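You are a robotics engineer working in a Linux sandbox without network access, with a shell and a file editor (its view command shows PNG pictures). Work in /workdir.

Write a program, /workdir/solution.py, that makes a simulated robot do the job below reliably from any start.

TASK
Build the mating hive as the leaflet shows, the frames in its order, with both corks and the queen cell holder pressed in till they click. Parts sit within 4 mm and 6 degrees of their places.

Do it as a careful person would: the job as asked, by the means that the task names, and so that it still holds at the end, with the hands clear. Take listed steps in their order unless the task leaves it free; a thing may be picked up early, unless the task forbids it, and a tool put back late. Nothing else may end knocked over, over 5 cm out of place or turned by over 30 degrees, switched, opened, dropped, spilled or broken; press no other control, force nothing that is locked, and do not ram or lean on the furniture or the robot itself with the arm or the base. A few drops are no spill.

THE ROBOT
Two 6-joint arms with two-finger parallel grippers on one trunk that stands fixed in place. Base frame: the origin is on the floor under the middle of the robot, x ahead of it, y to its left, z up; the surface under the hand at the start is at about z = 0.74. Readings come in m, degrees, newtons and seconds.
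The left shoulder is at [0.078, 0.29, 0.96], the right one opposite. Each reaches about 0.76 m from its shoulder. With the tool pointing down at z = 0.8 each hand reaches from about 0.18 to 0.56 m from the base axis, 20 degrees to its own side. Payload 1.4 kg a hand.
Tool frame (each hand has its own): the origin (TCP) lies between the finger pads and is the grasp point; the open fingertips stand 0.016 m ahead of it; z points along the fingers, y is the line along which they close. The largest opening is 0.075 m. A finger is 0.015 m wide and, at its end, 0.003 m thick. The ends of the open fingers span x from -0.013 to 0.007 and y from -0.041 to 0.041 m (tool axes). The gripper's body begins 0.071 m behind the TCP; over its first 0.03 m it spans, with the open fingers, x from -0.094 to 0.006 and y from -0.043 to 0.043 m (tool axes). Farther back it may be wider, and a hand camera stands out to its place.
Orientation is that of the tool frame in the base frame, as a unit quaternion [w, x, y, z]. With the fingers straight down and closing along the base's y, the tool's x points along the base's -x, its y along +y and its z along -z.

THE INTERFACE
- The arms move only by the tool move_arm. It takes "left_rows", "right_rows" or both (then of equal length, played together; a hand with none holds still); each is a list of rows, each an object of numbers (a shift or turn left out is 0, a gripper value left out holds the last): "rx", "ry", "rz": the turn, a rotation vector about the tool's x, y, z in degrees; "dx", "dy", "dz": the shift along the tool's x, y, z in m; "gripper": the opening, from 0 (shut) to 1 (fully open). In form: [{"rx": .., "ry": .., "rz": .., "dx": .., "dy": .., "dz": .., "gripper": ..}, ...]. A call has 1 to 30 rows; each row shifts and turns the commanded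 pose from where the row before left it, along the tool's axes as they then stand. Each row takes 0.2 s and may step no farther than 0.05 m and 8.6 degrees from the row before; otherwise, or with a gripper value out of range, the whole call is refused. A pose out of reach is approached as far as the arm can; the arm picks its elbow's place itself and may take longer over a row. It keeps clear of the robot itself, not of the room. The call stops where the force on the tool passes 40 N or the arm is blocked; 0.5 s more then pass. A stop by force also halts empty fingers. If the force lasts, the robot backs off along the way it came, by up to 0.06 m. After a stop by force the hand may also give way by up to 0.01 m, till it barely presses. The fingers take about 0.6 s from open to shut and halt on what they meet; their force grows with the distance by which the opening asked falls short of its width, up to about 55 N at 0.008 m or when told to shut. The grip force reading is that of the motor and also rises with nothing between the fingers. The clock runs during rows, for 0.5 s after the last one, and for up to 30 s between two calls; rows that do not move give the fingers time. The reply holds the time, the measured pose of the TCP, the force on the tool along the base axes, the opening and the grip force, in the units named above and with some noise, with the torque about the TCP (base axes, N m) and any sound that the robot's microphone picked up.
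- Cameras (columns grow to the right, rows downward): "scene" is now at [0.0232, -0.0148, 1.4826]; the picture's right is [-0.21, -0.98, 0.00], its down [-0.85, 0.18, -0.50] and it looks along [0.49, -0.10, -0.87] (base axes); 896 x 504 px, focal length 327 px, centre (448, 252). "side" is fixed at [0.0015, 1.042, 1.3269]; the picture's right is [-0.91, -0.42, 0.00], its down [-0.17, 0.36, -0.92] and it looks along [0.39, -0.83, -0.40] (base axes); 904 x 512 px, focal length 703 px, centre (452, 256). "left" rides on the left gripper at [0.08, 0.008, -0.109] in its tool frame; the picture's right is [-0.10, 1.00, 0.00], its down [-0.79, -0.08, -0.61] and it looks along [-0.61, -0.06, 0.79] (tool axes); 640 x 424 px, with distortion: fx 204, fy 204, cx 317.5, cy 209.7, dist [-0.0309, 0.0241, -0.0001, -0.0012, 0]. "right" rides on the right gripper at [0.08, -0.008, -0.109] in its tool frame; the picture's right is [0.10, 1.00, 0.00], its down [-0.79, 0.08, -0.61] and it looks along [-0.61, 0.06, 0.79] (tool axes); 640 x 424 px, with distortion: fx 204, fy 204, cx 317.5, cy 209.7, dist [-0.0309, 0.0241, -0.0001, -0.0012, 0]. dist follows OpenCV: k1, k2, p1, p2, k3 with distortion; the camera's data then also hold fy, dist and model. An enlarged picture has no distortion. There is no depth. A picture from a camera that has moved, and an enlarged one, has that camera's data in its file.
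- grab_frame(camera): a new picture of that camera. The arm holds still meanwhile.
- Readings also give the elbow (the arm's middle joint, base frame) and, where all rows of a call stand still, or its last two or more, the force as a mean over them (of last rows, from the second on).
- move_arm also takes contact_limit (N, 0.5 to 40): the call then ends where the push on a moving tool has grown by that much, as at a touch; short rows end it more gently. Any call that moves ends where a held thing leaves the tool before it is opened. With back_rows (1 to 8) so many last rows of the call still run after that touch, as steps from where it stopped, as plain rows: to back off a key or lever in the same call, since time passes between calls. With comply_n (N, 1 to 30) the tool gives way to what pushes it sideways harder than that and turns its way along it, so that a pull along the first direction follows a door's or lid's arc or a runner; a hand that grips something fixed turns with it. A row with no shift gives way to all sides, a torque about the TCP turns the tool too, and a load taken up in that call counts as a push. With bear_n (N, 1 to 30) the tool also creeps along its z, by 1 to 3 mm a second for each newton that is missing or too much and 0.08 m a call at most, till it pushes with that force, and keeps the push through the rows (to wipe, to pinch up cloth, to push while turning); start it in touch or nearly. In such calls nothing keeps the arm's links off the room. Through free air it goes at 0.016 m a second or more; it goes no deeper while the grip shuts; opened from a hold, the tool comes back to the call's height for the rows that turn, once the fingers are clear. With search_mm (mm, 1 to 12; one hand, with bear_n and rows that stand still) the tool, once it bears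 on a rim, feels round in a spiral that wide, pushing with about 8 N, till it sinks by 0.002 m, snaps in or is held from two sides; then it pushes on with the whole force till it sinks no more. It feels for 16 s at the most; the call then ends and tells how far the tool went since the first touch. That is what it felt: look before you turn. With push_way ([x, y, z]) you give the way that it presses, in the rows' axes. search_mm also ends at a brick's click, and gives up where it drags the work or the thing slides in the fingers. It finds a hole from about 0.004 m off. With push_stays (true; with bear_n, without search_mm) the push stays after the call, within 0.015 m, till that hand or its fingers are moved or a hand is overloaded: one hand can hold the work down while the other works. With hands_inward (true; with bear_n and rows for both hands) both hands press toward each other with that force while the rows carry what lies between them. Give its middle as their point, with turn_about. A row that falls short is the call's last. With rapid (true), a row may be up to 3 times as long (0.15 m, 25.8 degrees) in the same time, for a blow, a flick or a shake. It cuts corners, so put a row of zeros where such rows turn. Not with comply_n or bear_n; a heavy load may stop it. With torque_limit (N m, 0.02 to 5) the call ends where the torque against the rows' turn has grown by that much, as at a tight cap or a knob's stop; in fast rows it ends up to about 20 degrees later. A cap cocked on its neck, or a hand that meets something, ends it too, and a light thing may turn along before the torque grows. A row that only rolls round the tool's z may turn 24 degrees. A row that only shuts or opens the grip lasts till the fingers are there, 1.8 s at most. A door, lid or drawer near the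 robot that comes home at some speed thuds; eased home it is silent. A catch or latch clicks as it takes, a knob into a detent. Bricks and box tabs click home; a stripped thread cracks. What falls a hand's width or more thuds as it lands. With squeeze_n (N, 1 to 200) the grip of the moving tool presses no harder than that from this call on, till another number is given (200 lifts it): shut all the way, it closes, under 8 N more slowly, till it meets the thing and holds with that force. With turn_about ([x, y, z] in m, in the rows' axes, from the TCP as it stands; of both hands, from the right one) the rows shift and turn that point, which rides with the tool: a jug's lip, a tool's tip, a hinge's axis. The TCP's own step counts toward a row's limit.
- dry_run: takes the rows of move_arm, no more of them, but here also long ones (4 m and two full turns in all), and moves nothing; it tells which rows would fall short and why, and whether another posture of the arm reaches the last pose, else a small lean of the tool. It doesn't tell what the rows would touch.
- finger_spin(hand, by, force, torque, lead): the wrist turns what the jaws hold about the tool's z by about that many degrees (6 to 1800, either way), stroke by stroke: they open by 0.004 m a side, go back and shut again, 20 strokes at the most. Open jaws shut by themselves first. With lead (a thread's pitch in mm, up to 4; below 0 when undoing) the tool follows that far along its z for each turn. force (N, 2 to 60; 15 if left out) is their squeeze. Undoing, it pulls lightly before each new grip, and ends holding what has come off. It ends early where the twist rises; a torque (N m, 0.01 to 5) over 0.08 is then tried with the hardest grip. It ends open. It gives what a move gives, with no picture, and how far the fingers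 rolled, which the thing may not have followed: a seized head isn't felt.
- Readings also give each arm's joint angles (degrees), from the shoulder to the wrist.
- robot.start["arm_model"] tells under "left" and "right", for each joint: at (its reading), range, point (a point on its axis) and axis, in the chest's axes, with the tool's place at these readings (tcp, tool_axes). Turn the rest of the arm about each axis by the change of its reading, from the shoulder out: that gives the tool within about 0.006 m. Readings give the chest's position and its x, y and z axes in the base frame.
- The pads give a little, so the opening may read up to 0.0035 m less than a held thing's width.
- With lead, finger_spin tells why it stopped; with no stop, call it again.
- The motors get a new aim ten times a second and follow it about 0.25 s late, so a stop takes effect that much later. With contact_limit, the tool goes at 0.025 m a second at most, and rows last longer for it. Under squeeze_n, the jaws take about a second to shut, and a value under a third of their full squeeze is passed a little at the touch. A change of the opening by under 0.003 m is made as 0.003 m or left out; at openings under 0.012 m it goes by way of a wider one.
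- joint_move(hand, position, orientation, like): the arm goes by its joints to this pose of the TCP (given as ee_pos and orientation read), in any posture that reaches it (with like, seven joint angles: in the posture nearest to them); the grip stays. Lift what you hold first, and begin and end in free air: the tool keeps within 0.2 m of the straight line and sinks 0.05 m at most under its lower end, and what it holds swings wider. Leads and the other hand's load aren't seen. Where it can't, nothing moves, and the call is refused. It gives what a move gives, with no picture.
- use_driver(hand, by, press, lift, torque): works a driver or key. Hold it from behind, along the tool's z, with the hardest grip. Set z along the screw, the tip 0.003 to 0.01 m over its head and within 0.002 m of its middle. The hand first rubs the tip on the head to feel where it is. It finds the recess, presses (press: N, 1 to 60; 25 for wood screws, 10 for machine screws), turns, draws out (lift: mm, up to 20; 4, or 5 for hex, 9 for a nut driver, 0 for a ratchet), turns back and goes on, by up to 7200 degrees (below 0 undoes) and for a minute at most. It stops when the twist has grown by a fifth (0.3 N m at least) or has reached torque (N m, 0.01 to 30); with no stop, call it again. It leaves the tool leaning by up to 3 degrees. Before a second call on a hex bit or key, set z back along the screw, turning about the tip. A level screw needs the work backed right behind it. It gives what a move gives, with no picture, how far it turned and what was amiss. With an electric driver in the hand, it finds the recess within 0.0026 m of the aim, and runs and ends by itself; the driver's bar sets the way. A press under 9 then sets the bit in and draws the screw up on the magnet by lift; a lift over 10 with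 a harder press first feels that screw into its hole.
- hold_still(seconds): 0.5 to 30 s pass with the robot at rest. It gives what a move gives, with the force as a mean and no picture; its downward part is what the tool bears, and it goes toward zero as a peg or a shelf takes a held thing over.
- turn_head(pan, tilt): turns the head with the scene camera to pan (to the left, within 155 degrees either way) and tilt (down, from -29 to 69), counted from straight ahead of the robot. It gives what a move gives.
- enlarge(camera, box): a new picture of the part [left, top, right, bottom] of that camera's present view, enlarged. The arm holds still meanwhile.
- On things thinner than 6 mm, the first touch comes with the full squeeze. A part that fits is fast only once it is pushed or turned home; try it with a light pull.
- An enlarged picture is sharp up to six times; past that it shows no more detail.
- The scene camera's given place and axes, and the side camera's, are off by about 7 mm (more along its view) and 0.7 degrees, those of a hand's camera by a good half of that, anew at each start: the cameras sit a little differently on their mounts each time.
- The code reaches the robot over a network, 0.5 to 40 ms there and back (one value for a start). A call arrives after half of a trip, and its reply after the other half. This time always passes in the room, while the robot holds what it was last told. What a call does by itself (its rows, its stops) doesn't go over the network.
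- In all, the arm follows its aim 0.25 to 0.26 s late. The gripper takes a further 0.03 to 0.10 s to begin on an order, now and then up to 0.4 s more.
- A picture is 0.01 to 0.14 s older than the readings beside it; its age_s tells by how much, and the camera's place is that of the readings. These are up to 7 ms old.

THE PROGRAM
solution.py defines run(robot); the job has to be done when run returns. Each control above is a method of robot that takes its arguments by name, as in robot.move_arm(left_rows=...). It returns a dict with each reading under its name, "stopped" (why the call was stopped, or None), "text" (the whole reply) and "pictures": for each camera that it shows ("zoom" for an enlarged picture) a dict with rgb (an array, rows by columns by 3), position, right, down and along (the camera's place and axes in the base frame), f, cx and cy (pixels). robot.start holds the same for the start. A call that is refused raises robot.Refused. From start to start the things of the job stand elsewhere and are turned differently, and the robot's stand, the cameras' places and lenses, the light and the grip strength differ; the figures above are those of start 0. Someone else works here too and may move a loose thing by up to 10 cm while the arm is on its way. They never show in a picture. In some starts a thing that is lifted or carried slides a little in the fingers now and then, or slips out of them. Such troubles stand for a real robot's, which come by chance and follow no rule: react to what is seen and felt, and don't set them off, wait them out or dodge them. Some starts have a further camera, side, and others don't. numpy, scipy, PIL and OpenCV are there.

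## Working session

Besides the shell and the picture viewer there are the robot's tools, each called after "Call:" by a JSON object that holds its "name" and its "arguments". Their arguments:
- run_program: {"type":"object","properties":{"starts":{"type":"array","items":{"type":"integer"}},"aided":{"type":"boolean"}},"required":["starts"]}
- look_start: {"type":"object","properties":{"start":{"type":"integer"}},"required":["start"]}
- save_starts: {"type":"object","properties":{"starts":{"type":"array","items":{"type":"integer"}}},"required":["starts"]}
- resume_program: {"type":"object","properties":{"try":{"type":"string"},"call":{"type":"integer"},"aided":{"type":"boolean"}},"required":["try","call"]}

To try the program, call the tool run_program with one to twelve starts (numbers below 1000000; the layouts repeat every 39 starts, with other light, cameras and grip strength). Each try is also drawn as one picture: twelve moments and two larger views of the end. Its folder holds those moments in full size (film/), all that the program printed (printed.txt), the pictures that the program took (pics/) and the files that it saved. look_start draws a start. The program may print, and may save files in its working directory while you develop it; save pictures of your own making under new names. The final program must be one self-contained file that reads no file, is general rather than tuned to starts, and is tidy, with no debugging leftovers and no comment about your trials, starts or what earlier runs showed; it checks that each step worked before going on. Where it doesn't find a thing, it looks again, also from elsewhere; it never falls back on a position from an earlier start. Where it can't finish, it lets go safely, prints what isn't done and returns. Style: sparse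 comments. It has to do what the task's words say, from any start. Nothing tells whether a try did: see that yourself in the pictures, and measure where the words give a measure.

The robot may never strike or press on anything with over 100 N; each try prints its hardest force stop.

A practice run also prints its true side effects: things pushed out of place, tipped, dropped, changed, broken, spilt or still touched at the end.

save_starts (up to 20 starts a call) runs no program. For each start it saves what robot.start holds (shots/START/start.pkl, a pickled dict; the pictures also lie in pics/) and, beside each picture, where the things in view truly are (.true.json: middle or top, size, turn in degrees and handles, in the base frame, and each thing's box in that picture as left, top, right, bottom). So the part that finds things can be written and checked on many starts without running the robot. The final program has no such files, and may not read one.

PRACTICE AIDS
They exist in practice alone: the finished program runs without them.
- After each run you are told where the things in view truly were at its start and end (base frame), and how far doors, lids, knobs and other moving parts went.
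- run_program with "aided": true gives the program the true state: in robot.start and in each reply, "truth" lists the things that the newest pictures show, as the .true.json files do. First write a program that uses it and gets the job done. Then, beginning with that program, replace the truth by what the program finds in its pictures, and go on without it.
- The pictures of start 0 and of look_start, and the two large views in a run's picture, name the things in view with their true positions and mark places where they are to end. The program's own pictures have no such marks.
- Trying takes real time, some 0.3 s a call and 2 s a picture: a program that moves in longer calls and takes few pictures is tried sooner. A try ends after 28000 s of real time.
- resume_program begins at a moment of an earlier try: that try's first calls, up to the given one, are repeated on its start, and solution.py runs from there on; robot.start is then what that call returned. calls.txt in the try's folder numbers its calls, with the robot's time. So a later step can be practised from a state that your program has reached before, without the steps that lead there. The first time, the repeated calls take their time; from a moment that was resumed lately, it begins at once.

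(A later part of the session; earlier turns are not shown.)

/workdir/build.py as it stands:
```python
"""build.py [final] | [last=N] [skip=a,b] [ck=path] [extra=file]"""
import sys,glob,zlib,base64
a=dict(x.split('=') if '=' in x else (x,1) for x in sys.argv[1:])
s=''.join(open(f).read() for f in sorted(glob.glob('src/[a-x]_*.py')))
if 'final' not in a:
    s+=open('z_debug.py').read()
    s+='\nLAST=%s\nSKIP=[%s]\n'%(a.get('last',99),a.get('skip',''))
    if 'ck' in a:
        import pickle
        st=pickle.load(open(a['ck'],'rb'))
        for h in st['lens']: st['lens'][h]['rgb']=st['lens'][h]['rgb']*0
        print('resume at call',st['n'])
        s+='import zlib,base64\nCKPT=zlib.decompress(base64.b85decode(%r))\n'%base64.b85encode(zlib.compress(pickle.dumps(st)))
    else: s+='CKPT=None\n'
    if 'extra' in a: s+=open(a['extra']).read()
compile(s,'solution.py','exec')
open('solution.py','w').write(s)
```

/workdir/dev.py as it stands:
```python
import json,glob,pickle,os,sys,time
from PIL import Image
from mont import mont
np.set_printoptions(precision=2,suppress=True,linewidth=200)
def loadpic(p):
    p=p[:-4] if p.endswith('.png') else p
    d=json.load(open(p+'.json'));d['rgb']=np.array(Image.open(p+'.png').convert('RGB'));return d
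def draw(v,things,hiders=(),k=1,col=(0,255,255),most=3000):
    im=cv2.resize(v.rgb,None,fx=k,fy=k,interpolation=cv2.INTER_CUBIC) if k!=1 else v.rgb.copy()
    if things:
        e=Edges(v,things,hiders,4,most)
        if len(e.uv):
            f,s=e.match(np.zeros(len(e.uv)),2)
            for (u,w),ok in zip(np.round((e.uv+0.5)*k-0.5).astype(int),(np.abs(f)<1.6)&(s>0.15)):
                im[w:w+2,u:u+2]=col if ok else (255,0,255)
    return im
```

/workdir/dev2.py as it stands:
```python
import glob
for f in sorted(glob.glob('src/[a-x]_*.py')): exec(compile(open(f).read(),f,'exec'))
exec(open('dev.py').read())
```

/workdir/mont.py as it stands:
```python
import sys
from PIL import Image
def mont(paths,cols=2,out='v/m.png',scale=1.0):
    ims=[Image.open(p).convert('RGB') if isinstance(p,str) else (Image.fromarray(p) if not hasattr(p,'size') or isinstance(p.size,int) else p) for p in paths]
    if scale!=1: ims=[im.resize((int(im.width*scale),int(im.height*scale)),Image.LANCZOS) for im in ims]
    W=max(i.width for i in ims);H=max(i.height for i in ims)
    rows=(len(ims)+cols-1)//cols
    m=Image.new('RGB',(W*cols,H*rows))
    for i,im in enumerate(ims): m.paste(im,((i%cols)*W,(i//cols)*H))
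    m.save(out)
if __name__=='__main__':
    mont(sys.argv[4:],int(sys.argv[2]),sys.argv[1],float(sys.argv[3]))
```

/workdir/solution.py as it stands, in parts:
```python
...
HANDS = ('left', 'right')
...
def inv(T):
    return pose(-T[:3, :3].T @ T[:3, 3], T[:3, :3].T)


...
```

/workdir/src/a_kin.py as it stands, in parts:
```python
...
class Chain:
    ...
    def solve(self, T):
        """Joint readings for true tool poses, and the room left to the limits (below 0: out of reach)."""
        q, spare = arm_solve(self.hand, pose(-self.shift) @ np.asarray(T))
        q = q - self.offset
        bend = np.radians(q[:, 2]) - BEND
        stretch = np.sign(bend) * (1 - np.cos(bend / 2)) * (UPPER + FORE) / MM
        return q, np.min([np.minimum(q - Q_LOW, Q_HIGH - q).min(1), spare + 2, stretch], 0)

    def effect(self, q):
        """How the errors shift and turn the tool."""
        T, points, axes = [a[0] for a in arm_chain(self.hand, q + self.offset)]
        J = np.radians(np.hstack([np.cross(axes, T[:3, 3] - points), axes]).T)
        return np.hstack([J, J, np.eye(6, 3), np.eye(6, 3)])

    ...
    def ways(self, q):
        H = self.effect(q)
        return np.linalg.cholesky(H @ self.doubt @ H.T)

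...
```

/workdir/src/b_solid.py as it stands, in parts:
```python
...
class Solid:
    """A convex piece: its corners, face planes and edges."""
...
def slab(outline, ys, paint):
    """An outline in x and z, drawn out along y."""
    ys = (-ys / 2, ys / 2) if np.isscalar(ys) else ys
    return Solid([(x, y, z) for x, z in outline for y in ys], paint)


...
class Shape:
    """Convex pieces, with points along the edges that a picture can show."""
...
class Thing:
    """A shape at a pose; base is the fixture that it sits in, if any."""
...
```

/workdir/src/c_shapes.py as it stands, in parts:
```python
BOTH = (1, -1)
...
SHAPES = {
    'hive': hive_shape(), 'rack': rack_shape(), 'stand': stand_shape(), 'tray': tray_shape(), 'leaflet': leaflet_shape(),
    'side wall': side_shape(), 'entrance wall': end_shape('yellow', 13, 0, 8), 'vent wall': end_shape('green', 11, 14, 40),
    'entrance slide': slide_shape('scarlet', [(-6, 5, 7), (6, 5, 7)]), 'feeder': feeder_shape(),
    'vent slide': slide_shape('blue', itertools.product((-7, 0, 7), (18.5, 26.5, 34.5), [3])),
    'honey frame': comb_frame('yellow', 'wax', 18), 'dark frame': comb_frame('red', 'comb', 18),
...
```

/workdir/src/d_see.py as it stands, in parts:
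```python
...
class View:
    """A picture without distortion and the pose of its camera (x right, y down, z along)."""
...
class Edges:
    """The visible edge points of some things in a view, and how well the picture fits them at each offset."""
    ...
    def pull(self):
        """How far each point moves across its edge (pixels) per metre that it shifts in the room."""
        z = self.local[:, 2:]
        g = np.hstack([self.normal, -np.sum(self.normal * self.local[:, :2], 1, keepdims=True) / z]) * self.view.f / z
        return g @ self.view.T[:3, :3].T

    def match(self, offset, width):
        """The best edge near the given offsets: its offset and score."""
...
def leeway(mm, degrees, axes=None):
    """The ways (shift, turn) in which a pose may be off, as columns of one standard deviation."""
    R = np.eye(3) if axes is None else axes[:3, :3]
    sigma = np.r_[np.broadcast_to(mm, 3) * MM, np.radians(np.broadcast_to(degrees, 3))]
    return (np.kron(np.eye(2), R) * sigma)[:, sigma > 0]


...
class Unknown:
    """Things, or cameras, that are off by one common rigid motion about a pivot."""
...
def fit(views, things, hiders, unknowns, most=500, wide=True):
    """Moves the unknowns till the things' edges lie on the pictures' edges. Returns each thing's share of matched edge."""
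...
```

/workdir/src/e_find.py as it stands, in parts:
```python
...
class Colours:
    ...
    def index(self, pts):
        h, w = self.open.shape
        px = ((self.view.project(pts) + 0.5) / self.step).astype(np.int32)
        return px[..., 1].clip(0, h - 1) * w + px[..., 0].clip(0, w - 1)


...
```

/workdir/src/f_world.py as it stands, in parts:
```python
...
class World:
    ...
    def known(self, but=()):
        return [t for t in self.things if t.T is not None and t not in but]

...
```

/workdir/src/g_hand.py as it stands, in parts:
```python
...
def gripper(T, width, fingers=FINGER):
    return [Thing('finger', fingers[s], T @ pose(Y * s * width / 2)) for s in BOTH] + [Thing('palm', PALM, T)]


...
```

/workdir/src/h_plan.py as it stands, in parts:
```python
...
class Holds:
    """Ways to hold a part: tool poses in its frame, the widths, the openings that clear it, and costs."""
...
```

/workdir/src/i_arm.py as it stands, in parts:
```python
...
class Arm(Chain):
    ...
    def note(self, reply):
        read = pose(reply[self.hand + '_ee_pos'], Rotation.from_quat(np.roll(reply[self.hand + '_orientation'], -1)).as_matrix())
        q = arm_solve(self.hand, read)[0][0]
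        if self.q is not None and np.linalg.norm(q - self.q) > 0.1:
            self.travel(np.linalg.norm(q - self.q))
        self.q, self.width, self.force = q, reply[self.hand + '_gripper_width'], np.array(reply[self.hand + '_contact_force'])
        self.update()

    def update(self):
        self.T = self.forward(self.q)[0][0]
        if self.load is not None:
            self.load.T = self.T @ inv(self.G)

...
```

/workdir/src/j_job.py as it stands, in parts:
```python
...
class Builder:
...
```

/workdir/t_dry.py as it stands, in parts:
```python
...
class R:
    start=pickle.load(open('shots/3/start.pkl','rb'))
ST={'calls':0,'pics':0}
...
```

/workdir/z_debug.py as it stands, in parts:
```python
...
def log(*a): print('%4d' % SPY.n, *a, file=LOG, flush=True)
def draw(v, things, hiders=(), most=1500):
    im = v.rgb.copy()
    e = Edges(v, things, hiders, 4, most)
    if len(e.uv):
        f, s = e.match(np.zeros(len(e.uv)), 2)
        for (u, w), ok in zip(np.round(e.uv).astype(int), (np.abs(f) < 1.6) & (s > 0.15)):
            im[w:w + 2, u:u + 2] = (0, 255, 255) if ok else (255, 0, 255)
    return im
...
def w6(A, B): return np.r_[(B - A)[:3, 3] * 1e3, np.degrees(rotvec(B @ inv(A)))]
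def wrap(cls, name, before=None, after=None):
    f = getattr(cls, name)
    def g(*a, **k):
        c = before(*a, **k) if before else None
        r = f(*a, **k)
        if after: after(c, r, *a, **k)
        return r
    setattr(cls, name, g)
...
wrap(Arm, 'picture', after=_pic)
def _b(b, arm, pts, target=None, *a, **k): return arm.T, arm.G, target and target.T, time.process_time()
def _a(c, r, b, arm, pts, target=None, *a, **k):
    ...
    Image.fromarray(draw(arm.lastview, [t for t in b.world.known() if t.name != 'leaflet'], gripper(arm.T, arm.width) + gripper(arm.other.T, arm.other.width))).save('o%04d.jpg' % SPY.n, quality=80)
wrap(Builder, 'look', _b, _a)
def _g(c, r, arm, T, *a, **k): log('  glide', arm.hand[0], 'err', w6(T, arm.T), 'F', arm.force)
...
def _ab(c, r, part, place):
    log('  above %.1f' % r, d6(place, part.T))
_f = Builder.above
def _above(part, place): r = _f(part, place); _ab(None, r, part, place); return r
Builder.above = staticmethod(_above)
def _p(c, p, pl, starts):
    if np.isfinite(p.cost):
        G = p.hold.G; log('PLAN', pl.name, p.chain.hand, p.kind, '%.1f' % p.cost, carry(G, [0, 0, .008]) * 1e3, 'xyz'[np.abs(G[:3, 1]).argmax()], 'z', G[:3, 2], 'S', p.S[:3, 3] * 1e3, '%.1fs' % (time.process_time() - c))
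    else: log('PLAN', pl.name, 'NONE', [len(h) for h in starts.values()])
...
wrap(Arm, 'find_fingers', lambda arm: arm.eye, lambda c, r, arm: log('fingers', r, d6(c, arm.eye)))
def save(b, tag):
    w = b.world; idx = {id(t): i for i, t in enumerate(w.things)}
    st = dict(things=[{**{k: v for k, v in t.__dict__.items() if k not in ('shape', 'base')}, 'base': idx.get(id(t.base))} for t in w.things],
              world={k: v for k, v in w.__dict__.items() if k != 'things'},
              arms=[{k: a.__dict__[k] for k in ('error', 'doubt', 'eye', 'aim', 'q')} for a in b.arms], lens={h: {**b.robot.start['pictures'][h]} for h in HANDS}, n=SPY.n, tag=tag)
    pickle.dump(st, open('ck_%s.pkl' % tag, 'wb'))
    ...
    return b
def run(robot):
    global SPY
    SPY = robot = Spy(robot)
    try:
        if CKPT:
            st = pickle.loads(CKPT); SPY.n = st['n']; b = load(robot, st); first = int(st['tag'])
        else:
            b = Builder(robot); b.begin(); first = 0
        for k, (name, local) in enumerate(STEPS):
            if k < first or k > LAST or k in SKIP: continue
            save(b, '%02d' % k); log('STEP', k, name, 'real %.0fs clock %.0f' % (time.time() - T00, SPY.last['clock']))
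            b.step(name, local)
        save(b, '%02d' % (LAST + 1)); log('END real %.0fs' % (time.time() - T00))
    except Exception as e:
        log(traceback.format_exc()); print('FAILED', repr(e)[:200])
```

```bash
cd /workdir; python3 - <<'E'
s=open('z_debug.py').read()
s=s.replace("def _b(b, arm, pts, target=None, *a, **k): return arm.T, arm.G, target and target.T, time.process_time()",
"def _b(b, arm, pts, target=None, *a, **k): return arm.T, arm.G, target and target.T, time.process_time(), state(b), (arm.hand, pts, target and b.world.things.index(target), a, k)")
s=s.replace("wrap(Builder, 'look', _b, _a)","""    pickle.dump(dict(st=c[4], args=c[5], after=state(b), pic={**arm.lastview.pic, 'rgb': cv2.imencode('.png', arm.lastview.rgb)[1]}), open('l%04d.pkl' % SPY.n, 'wb'))
wrap(Builder, 'look', _b, _a)
wrap(View, '__init__', after=lambda c, r, v, pic: setattr(v, 'pic', {k: pic[k] for k in ('f', 'cx', 'cy', 'position', 'along', 'down')}))""")
a=s.index("def save(b, tag):");b=s.index("def run(robot):")
s=s[:a]+'''def state(b):
    w = b.world; idx = {id(t): i for i, t in enumerate(w.things)}
    return pickle.dumps(dict(things=[{**{k: v for k, v in t.__dict__.items() if k not in ('shape', 'base')}, 'base': idx.get(id(t.base))} for t in w.things],
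              world={k: v for k, v in w.__dict__.items() if k != 'things'}, builder={k: v for k, v in b.__dict__.items() if k not in ('robot', 'world', 'arms')},
              arms=[{**{k: v for k, v in a.__dict__.items() if k not in ('robot', 'other', 'load', 'lastview', 'hold')}, 'load': idx.get(id(a.load)), 'hold': a.hold.__dict__ if a.load else None} for a in b.arms]))
def save(b, tag):
    pickle.dump(dict(st=state(b), lens={h: {**b.robot.start['pictures'][h]} for h in HANDS}, n=SPY.n, tag=tag), open('ck_%s.pkl' % tag, 'wb'))
def restore(b, st):
    st = pickle.loads(st); w = b.world; w.things = []
    for d in st['things']:
        t = Thing(d['name'], SHAPES[d['name']]); t.__dict__.update(d); w.things.append(t)
    for t in w.things: t.base = None if t.base is None else w.things[t.base]
    w.__dict__.update(st['world']); b.__dict__.update(st['builder'])
    for a, d in zip(b.arms, st['arms']):
        a.__dict__.update(d)
        if a.load is not None: a.load = w.things[a.load]; a.hold = Holds(**a.hold)
def load(robot, st):
    robot.start = {**robot.start, 'pictures': st['lens']}
    b = Builder(robot); restore(b, st['st'])
    for a in b.arms: a.note(robot.start)
    return b
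'''+s[b:]
s=s.replace("log(traceback.format_exc()); print","log(traceback.format_exc()[-700:]); save(b, 'fail'); print")
s=s.replace("""def _above(part, place): r = _f(part, place); _ab(None, r, part, place); return r""","""def _above(part, place):
    global _lastab
    r = _f(part, place)
    if r != globals().get('_lastab'): _ab(None, r, part, place)
    _lastab = r; return r""")
open('z_debug.py','w').write(s)
E
python3 build.py last=14
```

```text
(no output)
```

Call:
{"name": "run_program", "arguments": {"starts": [0,1,8], "aided": true}}

```text
start 0: the program ran to its end; ended at 129 s after 54 calls; force stops 0; side effects: hive side is still touched; picture: runs/011_start0/film.png
truly, at the start (base frame, m): side wall middle [0.623, 0.151, 0.794], turned -88.0 degrees; side wall middle [0.671, 0.153, 0.794], turned -88.0 degrees; entrance wall middle [0.571, 0.088, 0.794], turned -88.0 degrees; entrance slide middle [0.391, -0.379, 0.744], turned -140.0 degrees; vent wall middle [0.567, 0.212, 0.794], turned -88.0 degrees; vent slide middle [0.316, -0.211, 0.744], turned -149.0 degrees; frame feeder middle [0.402, 0.154, 0.792], turned -92.0 degrees; honey frame middle [0.406, 0.262, 0.792], turned -92.0 degrees; dark comb frame middle [0.399, 0.082, 0.792], turned -92.0 degrees; dark comb frame middle [0.408, 0.334, 0.792], turned -92.0 degrees; dark comb frame middle [0.403, 0.19, 0.792], turned -92.0 degrees; honey frame middle [0.4, 0.118, 0.792], turned -92.0 degrees; wax sheet frame middle [0.407, 0.298, 0.792], turned -92.0 degrees; dummy board middle [0.404, 0.226, 0.792], turned -92.0 degrees; crown board middle [0.387, -0.598, 0.753], turned 98.0 degrees; hive roof middle [0.572, -0.547, 0.776], turned -90.0 degrees
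truly, at the end (base frame, m): side wall middle [0.293, 0.066, 1.023], turned -156.0 degrees; side wall middle [0.671, 0.153, 0.794], turned -88.0 degrees; entrance wall middle [0.571, 0.088, 0.794], turned -88.0 degrees; entrance slide middle [0.391, -0.379, 0.744], turned -140.0 degrees; vent wall middle [0.567, 0.212, 0.794], turned -88.0 degrees; vent slide middle [0.316, -0.211, 0.744], turned -149.0 degrees; frame feeder middle [0.402, 0.154, 0.792], turned -92.0 degrees; honey frame middle [0.406, 0.262, 0.792], turned -92.0 degrees; dark comb frame middle [0.399, 0.082, 0.792], turned -92.0 degrees; dark comb frame middle [0.408, 0.334, 0.792], turned -92.0 degrees; dark comb frame middle [0.403, 0.19, 0.792], turned -92.0 degrees; honey frame middle [0.4, 0.118, 0.792], turned -92.0 degrees; wax sheet frame middle [0.407, 0.298, 0.792], turned -92.0 degrees; dummy board middle [0.404, 0.226, 0.792], turned -92.0 degrees; crown board middle [0.387, -0.598, 0.753], turned 98.0 degrees; hive roof middle [0.572, -0.547, 0.776], turned -90.0 degrees
FAILED Snag('the side wall is not where it was')

start 1: the program ran to its end; ended at 94 s after 42 calls; force stops 0; side effects: none; picture: runs/011_start1/film.png
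truly, at the start (base frame, m): side wall middle [0.465, 0.095, 0.794], turned -89.0 degrees; side wall middle [0.513, 0.096, 0.794], turned -89.0 degrees; entrance wall middle [0.413, 0.032, 0.794], turned -89.0 degrees; entrance slide middle [0.215, -0.097, 0.744], turned -80.0 degrees; vent wall middle [0.411, 0.156, 0.794], turned -89.0 degrees; vent slide middle [0.33, -0.117, 0.751], turned 43.0 degrees; frame feeder middle [0.286, 0.299, 0.78], turned -80.0 degrees; honey frame middle [0.29, 0.176, 0.792], turned -90.0 degrees; dark comb frame middle [0.29, -0.004, 0.792], turned -90.0 degrees; dark comb frame middle [0.29, 0.248, 0.792], turned -90.0 degrees; dark comb frame middle [0.29, 0.104, 0.792], turned -90.0 degrees; honey frame middle [0.29, 0.032, 0.792], turned -90.0 degrees; wax sheet frame middle [0.29, 0.212, 0.792], turned -90.0 degrees; dummy board middle [0.29, 0.14, 0.792], turned -90.0 degrees; crown board middle [0.252, -0.548, 0.753], turned -81.0 degrees; hive roof middle [0.534, -0.577, 0.776], turned -30.0 degrees
truly, at the end (base frame, m): side wall middle [0.465, 0.095, 0.794], turned -89.0 degrees; side wall middle [0.513, 0.093, 0.794], turned -89.0 degrees; entrance wall middle [0.413, 0.032, 0.794], turned -89.0 degrees; entrance slide middle [0.215, -0.097, 0.744], turned -80.0 degrees; vent wall middle [0.41, 0.156, 0.794], turned -89.0 degrees; vent slide middle [0.33, -0.117, 0.751], turned 43.0 degrees; frame feeder middle [0.286, 0.299, 0.78], turned -80.0 degrees; honey frame middle [0.29, 0.176, 0.792], turned -90.0 degrees; dark comb frame middle [0.29, -0.004, 0.792], turned -90.0 degrees; dark comb frame middle [0.29, 0.248, 0.792], turned -90.0 degrees; dark comb frame middle [0.29, 0.104, 0.792], turned -90.0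 degrees; honey frame middle [0.29, 0.032, 0.792], turned -90.0 degrees; wax sheet frame middle [0.29, 0.212, 0.792], turned -90.0 degrees; dummy board middle [0.29, 0.14, 0.792], turned -90.0 degrees; crown board middle [0.252, -0.548, 0.753], turned -81.0 degrees; hive roof middle [0.534, -0.577, 0.776], turned -30.0 degrees
FAILED Snag('stopped in row 5 (right hand): the held thing left the tool; the commanded pose is now the measured one')

start 8: the program ran to its end; ended at 152 s after 71 calls; force stops 0; side effects: none; picture: runs/011_start8/film.png
truly, at the start (base frame, m): side wall middle [0.501, 0.172, 0.794], turned -82.0 degrees; side wall middle [0.548, 0.179, 0.794], turned -82.0 degrees; entrance wall middle [0.457, 0.102, 0.794], turned -82.0 degrees; entrance slide middle [0.212, -0.118, 0.744], turned -175.0 degrees; vent wall middle [0.439, 0.225, 0.794], turned -82.0 degrees; vent slide middle [0.567, -0.167, 0.744], turned 68.0 degrees; frame feeder middle [0.243, -0.007, 0.78], turned -89.0 degrees; honey frame middle [0.251, 0.245, 0.792], turned -89.0 degrees; dark comb frame middle [0.253, 0.065, 0.792], turned -89.0 degrees; dark comb frame middle [0.25, 0.317, 0.792], turned -89.0 degrees; dark comb frame middle [0.252, 0.173, 0.792], turned -89.0 degrees; honey frame middle [0.253, 0.101, 0.792], turned -89.0 degrees; wax sheet frame middle [0.25, 0.281, 0.792], turned -89.0 degrees; dummy board middle [0.251, 0.209, 0.792], turned -89.0 degrees; crown board middle [0.286, -0.506, 0.753], turned -76.0 degrees; hive roof middle [0.506, -0.492, 0.776], turned -78.0 degrees
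truly, at the end (base frame, m): side wall middle [0.497, -0.138, 0.81], turned -90.0 degrees; side wall middle [0.548, 0.179, 0.794], turned -81.0 degrees; entrance wall middle [0.457, 0.102, 0.794], turned -81.0 degrees; entrance slide middle [0.212, -0.118, 0.744], turned -175.0 degrees; vent wall middle [0.439, 0.225, 0.794], turned -81.0 degrees; vent slide middle [0.567, -0.167, 0.744], turned 68.0 degrees; frame feeder middle [0.243, -0.007, 0.78], turned -89.0 degrees; honey frame middle [0.251, 0.245, 0.792], turned -89.0 degrees; dark comb frame middle [0.253, 0.065, 0.792], turned -89.0 degrees; dark comb frame middle [0.25, 0.317, 0.792], turned -89.0 degrees; dark comb frame middle [0.252, 0.173, 0.792], turned -89.0 degrees; honey frame middle [0.253, 0.101, 0.792], turned -89.0 degrees; wax sheet frame middle [0.25, 0.281, 0.792], turned -89.0 degrees; dummy board middle [0.251, 0.209, 0.792], turned -89.0 degrees; crown board middle [0.286, -0.506, 0.753], turned -76.0 degrees; hive roof middle [0.506, -0.492, 0.776], turned -78.0 degrees
FAILED Snag('the side wall is not where it was')
```

```bash
cd /workdir; for s in 0 1 8; do echo == $s; sed -n '/STEP 0/,$p' runs/011_start$s/log.txt | grep -v '^  [A-Z ~]*\(File\|~\|\^\|self\.\|r = \)' | tail -n 32 | cut -c1-190; done
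```

```text
== 0
  33 STEP 0 side wall real 118s clock 76
  33 PLAN side wall left hand over 14.2 [-56.   -2.8  91.3] x z [ 0.   0.7 -0.7] S [290.9  67.8 975. ] 0.3s
  35   go r [-110.    0.   65.   85.   90.    0.] qerr [-0.9 -0.6  1.4 -0.9 -0.4 -0. ] 0.1s
  36   grip l [23.2] ->22.7
  38   go l [11. 36. 92. 10. 99. 11.] qerr [ 0.1 -0.1  0.1  0.1 -0.4  0. ] 0.1s
  39 look l f417 arm[-4.3  3.7 -0.3  0.4  0.1  0.2] m0.84 | side wall 0.91/254 [ 1.1  0.3  0.2  0.1 -0.9  0.1] 0.1s
  40   glide l err [-0.7 -0.9 -2.1  0.3  0.2  0.1] F [ 5.4 -0.7 -1.3]
  41 look l f392 arm[-0.1  0.1 -0.7  0.  -0.  -0. ] m0.84 | side wall 0.87/234 [ 0.3 -0.1 -0.1 -0.   0.1  0. ] 0.1s
  42   glide l err [ 1.  -1.   2.9 -0.2 -0.2  0.1] F [-5.3  1.5  1.1]
  43 look l f352 arm[-0.5 -1.4 -0.1  0.  -0.  -0.1] m0.84 | side wall 0.87/212 [-0.   0.6  0.2  0.1 -0.3  0.2] 0.1s
  44   glide l err [-0.1 -1.3  0.6 -0.3 -0.   0. ] F [ 3.1 -0.9 -1.2]
  45 look l f353 arm[-0.2 -0.1 -0.5  0.   0.1 -0.1] m0.85 | side wall 0.87/190 [-0.1 -0.1 -0.  -0.   0.   0.1] 0.1s
  46   grip l [18.8 13.8  0.   0. ] ->15.5
  47   glide l err [-0.3 -0.3 -1.8 -0.   0.   0. ] F [-0.2  0.5 -2.2]
  48 look l f355 arm[-0.4  1.4 -0.7  0.1  0.2  0.2] m0.93 | held 0.73/360 [ 0.7 -0.2 -0.1 -0.2  0.3 -0.2] 0.1s
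  48 PLAN side wall left hand over 8.6 [-55.8  -3.6  90.9] x z [-0.   0.7 -0.7] S [290.9  67.8 975. ] 0.3s
  49   go l [ 25.  -9. 100.  51.  60. -29.] qerr [-0.2 -0.2  0.1  0.1  0.8 -0.1] 0.1s
  50 look l f355 arm[ 0.9  0.2  3.6  0.1 -0.6  0.2] m0.91 | held 0.83/466 [ 0.1 -0.1 -0.1 -0.  -0.1 -0. ] 0.1s
  51   grip r [23.2] ->23.2
  53   go r [ 35.  -2. 103.  45.  18. -60.] qerr [ 0.6  0.  -0.3 -1.6  0.6  2.2] 0.1s
  54 look r f301 arm[ 0.   0.2 -0.1  0.   0.   0. ] m0.48 | side wall 0.49/306 [-0.3 -0.3  7.3  0.8 -0.8 -1.8] 0.1s
  54 Traceback (most recent call last):
    b.step(name, local)
    taker.G = self.close_on(taker, part, plan.take)
    raise Snag('the %s is not where it was' % part.name)
<run_path>.Snag: the side wall is not where it was

== 1
  33 STEP 0 side wall real 125s clock 78
  33 PLAN side wall right place 3.9 [ 0.  -2.8 91.3] x z [ 0.   0.7 -0.7] S [ 495.5 -179.9  764. ] 0.0s
  34   grip r [23.2] ->23.4
  35   go r [ 50.  54.  59.  34. 123.  37.] qerr [-0.3  0.4 -0.9  0.7 -0.2 -0.2] 0.0s
  36 look r f395 arm[ 2.  -2.8 -8.  -1.1  0.2 -0. ] m0.71 | side wall 0.61/247 [ 0.5 -0.2  0.1 -0.1 -0.6 -0.2] 0.1s
  37   glide r err [ 0.7  1.   0.1  0.2 -0.7 -0.1] F [1.2 1.  1.2]
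  38 look r f374 arm[-0.3  0.5 -0.2  0.  -0.   0.1] m0.69 | side wall 0.62/226 [ 0.3  0.   0.   0.  -0.1 -0.1] 0.1s
  39   glide r err [ 0.9 -0.4  1.3  0.1 -0.1 -0.7] F [-5.2 -6.1  0.7]
  40 look r f339 arm[-1.2  1.2  0.1  0.1  0.1  0.2] m0.70 | side wall 0.63/186 [ 0.5 -0.3  0.   0.1 -0.2  0.2] 0.1s
  41   grip r [18.8 13.8  0.   0. ] ->15.5
  42 STOPPED stopped in row 5 (right hand): the held thing left the tool; the commanded pose is now the measured one
  42 ~~~~~~~^^^^^^^^^^^^^^^^^^^^^
    arm.glide(shifted(arm.T, way[-1]))
    raise Snag(reply['stopped'])
<run_path>.Snag: stopped in row 5 (right hand): the held thing left the tool; the commanded pose is now the measured one

== 8
  53   above 98.8 [ 1.1  0.8 98.7  0.2 -0.1 -0.3]
  54   glide r err [ 0.1  1.   1.6 -0.  -0.2 -0.1] F [ 0.1 -0.7  0.7]
  54   above 75.5 [-0.9  0.5 75.4  0.2 -0.  -0.1]
  55   glide r err [-0.4  1.2  0.9 -0.1 -0.1 -0.3] F [0.2 0.1 1.6]
  55   above 51.5 [-1.  -0.1 51.3  0.1 -0.1 -0.3]
  56   glide r err [-0.8  0.3  1.1 -0.2  0.3 -0.3] F [-0.5 -0.9  0.9]
  56   above 27.9 [ 0.1 -1.1 27.5 -0.3 -0.2 -0.3]
  57   glide r err [-1.4  0.4  0.6 -0.2  0.3 -0.3] F [-1.   0.2  0.6]
  57   above 3.9 [ 0.1 -1.7  3.4 -0.3 -0.2 -0.3]
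  58   glide r err [-1.6  0.7  2.  -0.3  0.3 -0.3] F [-4.7 -1.2  8.7]
  58   above -0.6 [-0.2 -1.8 -1.1 -0.3 -0.2 -0.3]
  59 look r f348 arm[ 1.2  1.5  1.4  0.1 -0.2  0.1] m0.76 | hive 0.81/111 [-0.2 -0.2 -0.   0.  -0.  -0. ] | held 0.72/386 [ 0.   0.1 -0.2  0.2  0.2  0. ] 0.1s
  59   above 0.5 [-2.3  0.2  0.4  0.1 -0.  -0.1]
  60   glide r err [-0.1  1.1  1.2 -0.1  0.1  0.1] F [-2.3 -0.3  1.5]
  61   grip r [18.8 23.2] ->23.5
  62   glide r err [ 3.7  3.2  0.4  0.1 -0.7  0.2] F [ 3.5  0.7 -0.9]
  63 look r f393 arm[ 0.2 -1.  -1.6  0.   0.2 -0.1] m0.80 | side wall 0.80/290 [-0.2 -1.5 -1.   0.  -0.6 -0. ] 0.1s
  63 INSERTED (np.float64(0.0021461912875721948), np.float64(0.6349443171374036))
  63 STEP 1 side wall real 232s clock 124
  63 PLAN side wall left place 2.5 [-0.4  0.  83.4] y z [ 0.7  0.  -0.7] S [ 382.1 -136.6  763.8] 0.0s
  65   go r [-110.    0.   65.   85.   90.    0.] qerr [-0.6 -0.8  1.8 -0.9 -0.7  0. ] 0.1s
  66   grip l [24.] ->24.0
  68   go l [  1.  48.  68.  55.  47. -75.] qerr [ 0.9 -0.9  1.2 -0.6  0.3  1. ] 0.1s
  69 look l f362 arm[-1.   2.9 -1.9 -0.3 -0.2  0.2] m0.65 | side wall 0.66/270 [-0.4  1.1 -0.1  0.1  0.1  0. ] 0.1s
  70   glide l err [ 0.5 -0.8 -2.5 -0.6 -0.1 -0.3] F [ 4.   0.4 -0.5]
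  71 look l f352 arm[-0.5 -0.7 -0.8 -0.   0.2 -0.1] m0.61 | side wall 0.48/326 [-0.  -0.2 -0.2 -0.1  0.1  0.1] 0.1s
  71 Traceback (most recent call last):
    b.step(name, local)
    arm.G = self.close_on(arm, part, hold)
    raise Snag('the %s is not where it was' % part.name)
<run_path>.Snag: the side wall is not where it was
```

```bash
cd /workdir; python3 mont.py v/m.png 2 1 runs/011_start0/o00{50,54}.jpg runs/011_start1/o00{36,40}.jpg runs/011_start8/o00{69,71}.jpg
```

```text
(no output)
```

View /workdir/v/m.png

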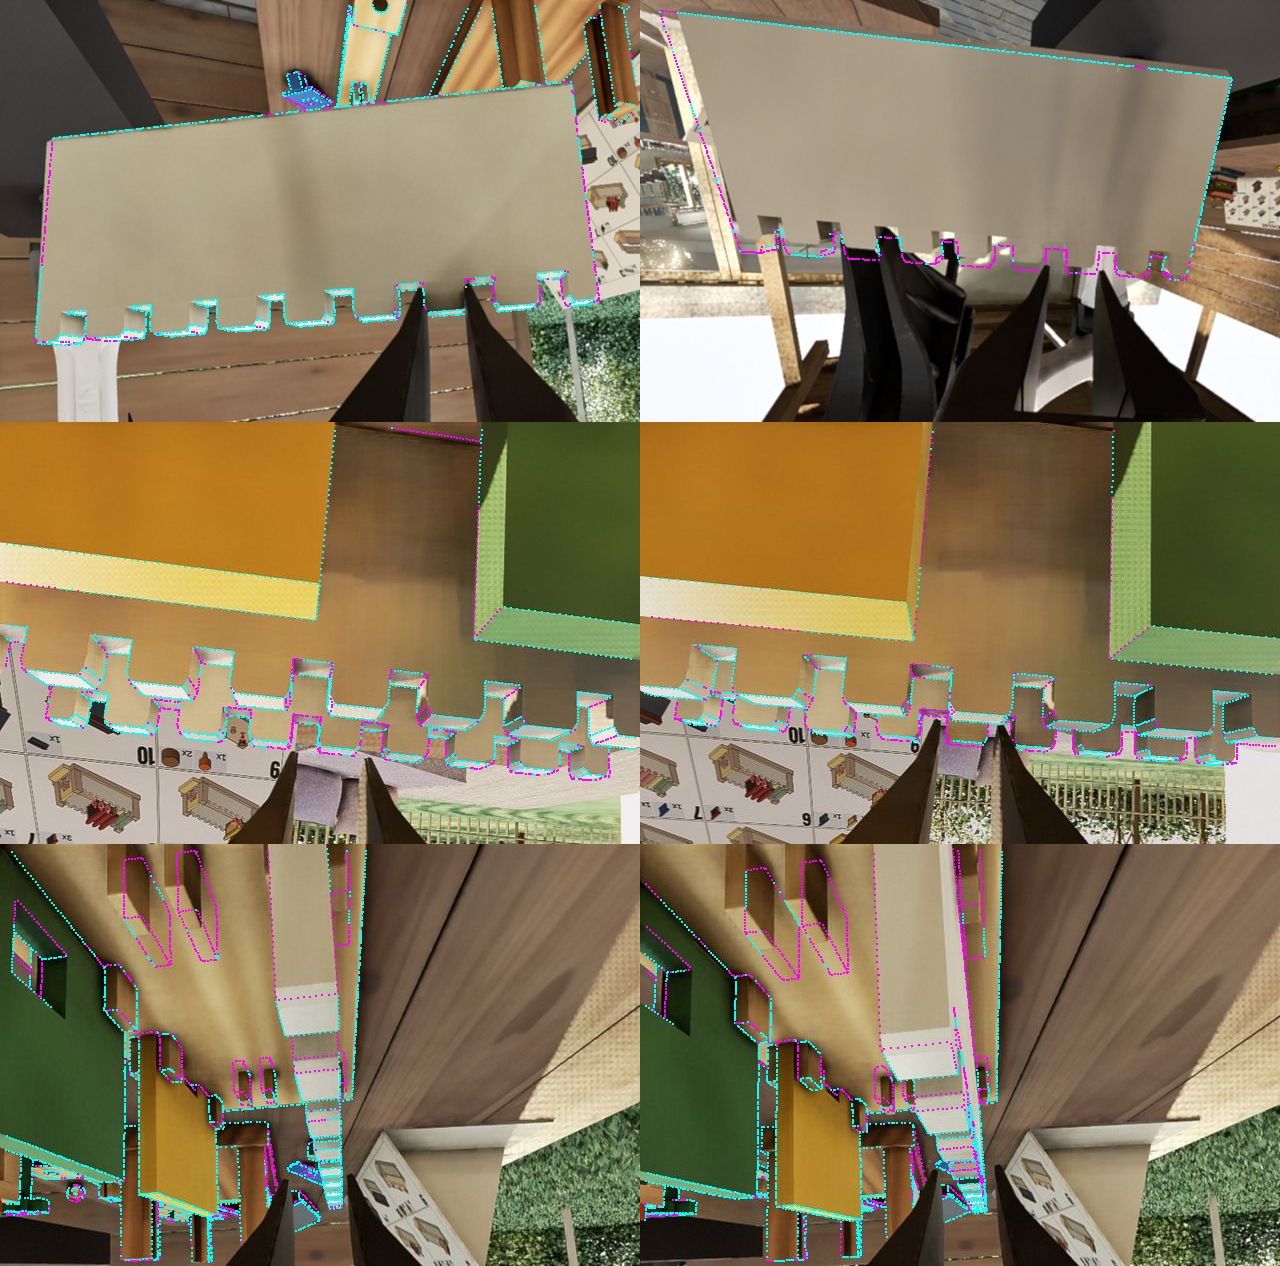

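```bash
cd /workdir; cat > t_look.py <<'E'
exec(open('dev2.py').read())
zs=open('z_debug.py').read()
exec(zs[zs.index('def d6'):zs.index('def wrap')]);exec(zs[zs.index('def restore'):zs.index('def load(')])
class R:
    start=pickle.load(open('shots/3/start.pkl','rb'))
def getlook(path,after=False):
    d=pickle.load(open(path,'rb'));b=Builder(R);restore(b,d['after' if after else 'st'])
    pic={**d['pic'],'rgb':cv2.imdecode(d['pic']['rgb'],1)}
    arm=b.arms[HANDS.index(d['args'][0])];v=View(pic);v.T=arm.T@arm.eye
    return b,arm,v,d
def L(run,n,after=True): return getlook('runs/%s/l%04d.pkl'%(run,n),after)
def crop(rgb,x,y,w,h,k=4): return cv2.resize(rgb[y:y+h,x:x+w],None,fx=k,fy=k,interpolation=cv2.INTER_CUBIC)
E
cat > t_tmp.py <<'E'
exec(open('t_look.py').read())
a=L('011_start0',50)[2].rgb;b=L('011_start0',54)[2].rgb;c=L('011_start1',40)[2].rgb;d=L('011_start8',71)[2].rgb
mont([crop(a,20,110,106,100),crop(a,510,60,106,100),crop(a,25,270,106,100),crop(b,0,0,106,100),crop(b,520,40,106,100),crop(b,430,200,106,100),crop(c,30,205,106,100),crop(c,440,235,106,100),crop(d,230,170,106,100)],3)
E
python3 t_tmp.py
```

```text
(no output)
```

View /workdir/v/m.png

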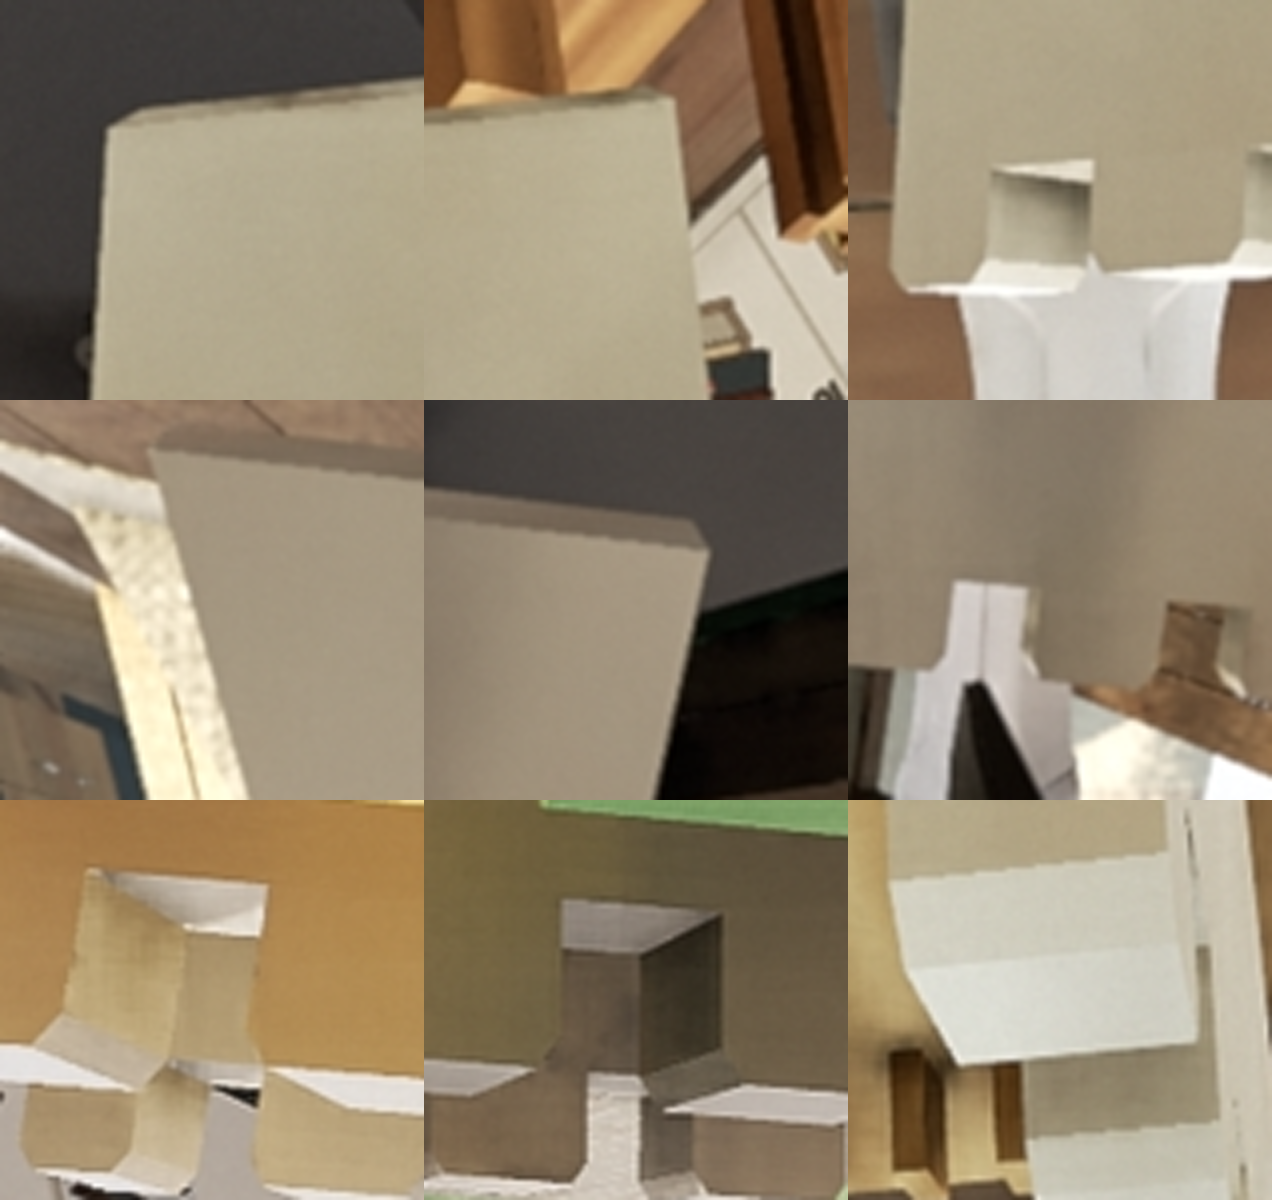

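```bash
cd /workdir; cat > t_fitdim.py <<'E'
exec(open('t_look.py').read())
def fitdims(make,P,free,obs,iters=6,ways=lambda t:leeway(4,2),prior=3.0,wide=True,show=None):
    """obs: (view, thing, hiders); make(**P)->Shape"""
    P=dict(P);P0=dict(P)
    for it in range(iters):
        sh=make(**P);D=[(make(**{**P,k:P[k]+0.01}).corners-sh.corners)/0.01 for k in free]
        H=np.eye(len(free))/prior**2;g=np.array([(P0[k]-P[k])/prior**2 for k in free]);ms=[]
        for v,t,hid in obs:
            t.shape=sh
            ms.append(fit([v],[t],hid,[Unknown([t],t.centre,ways(t))],1500,wide and it<2)[t][0])
            e=Edges(v,[t],hid,10,1500)
            if len(e.uv)<10: continue
            wd=max(1.2,5-it)
            f,s=e.match(np.zeros(len(e.uv)),wd*1.5);w=0.3*e.trust*s/(1+(f/wd)**2)**2
            A=Unknown([t],t.centre,ways(t)).effect(e,[t]);en,a=sh.ends[e.index],sh.share[e.index]
            B=np.array([np.sum(e.pull()*((d[en[:,0]]*(1-a)+d[en[:,1]]*a)@t.T[:3,:3].T),1) for d in D]).T
            Hi=np.linalg.inv((A.T*w)@A+np.eye(A.shape[1]));C=(B.T*w)@A
            H+=(B.T*w)@B-C@Hi@C.T;g+=B.T@(w*f)-C@Hi@(A.T@(w*f))
        dx=np.linalg.solve(H,g)
        for k,d in zip(free,dx): P[k]+=np.clip(d,-2,2)
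    print(' '.join('%s=%.2f(%.2f)'%(k,P[k],s) for k,s in zip(free,np.sqrt(np.diag(np.linalg.inv(H))))));print('shares',np.round(ms,2))
    if show: mont([draw(obs[i][0],[obs[i][1]],obs[i][2]) for i in show],2)
    return P
def observe(run,n,name,which=None):
    b,arm,v,d=L(run,n);ts=[t for t in b.world.known() if t.name==name]
    t=min(ts,key=lambda t:np.linalg.norm(t.centre-arm.T[:3,3]))
    return v,t,[o for o in b.world.known() if o is not t]+gripper(arm.T,arm.width)+gripper(arm.other.T,arm.other.width)
E
cat > t_tmp.py <<'E'
exec(open('t_fitdim.py').read())
def side(L=114,t=5,h=80,tw=8.4,cx=2.5,cz=2.5,bx=2.5,by=2.5,bz=2.5,top=92):
    solids=[Solid([(sx*x,sy*y,z) for x,y,z in ((L-bx,t-by,0),(L,t,bz),(L,t,h)) for sx in BOTH for sy in BOTH],'white')]
    for k in range(-4,5):
        a,b=(28*k-tw if k>-4 else -L),(28*k+tw if k<4 else L)
        solids.append(slab([(a,h),(b,h),(b,top-cz),(b-cx,top),(a+cx,top),(a,top-cz)],2*t,'white'))
    return Shape(solids)
obs=[observe(r,n,'side wall') for r,ns in (('011_start0',(39,45,48,50,54)),('011_start8',(36,40,43,45,47,52,59,63,69,71)),('011_start1',(40,))) for n in ns if os.path.exists('runs/%s/l%04d.pkl'%(r,n))]
P=fitdims(side,dict(t=5,h=80,tw=8.4,cx=2.5,cz=2.5,bx=2.5,by=2.5,bz=2.5),['t','h','tw','cx','cz','bx','by','bz'],obs,show=[3,4,-1,-2])
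E
ls runs/011_start8/l*; python3 t_tmp.py
```

```text
runs/011_start8/l0018.pkl
runs/011_start8/l0020.pkl
runs/011_start8/l0022.pkl
runs/011_start8/l0029.pkl
runs/011_start8/l0031.pkl
runs/011_start8/l0033.pkl
runs/011_start8/l0036.pkl
runs/011_start8/l0038.pkl
runs/011_start8/l0040.pkl
runs/011_start8/l0042.pkl
runs/011_start8/l0045.pkl
runs/011_start8/l0047.pkl
runs/011_start8/l0049.pkl
runs/011_start8/l0051.pkl
runs/011_start8/l0053.pkl
runs/011_start8/l0059.pkl
runs/011_start8/l0063.pkl
runs/011_start8/l0069.pkl
runs/011_start8/l0071.pkl
runs/011_start8/log.txt
t=5.22(0.04) h=80.01(0.04) tw=8.23(0.04) cx=1.36(0.08) cz=2.44(0.05) bx=2.67(2.94) by=1.52(0.18) bz=1.25(0.14)
shares [0.92 0.88 0.74 0.87 0.44 0.9  0.83 0.69 0.68 0.71 0.79 0.79 0.55 0.64]
```

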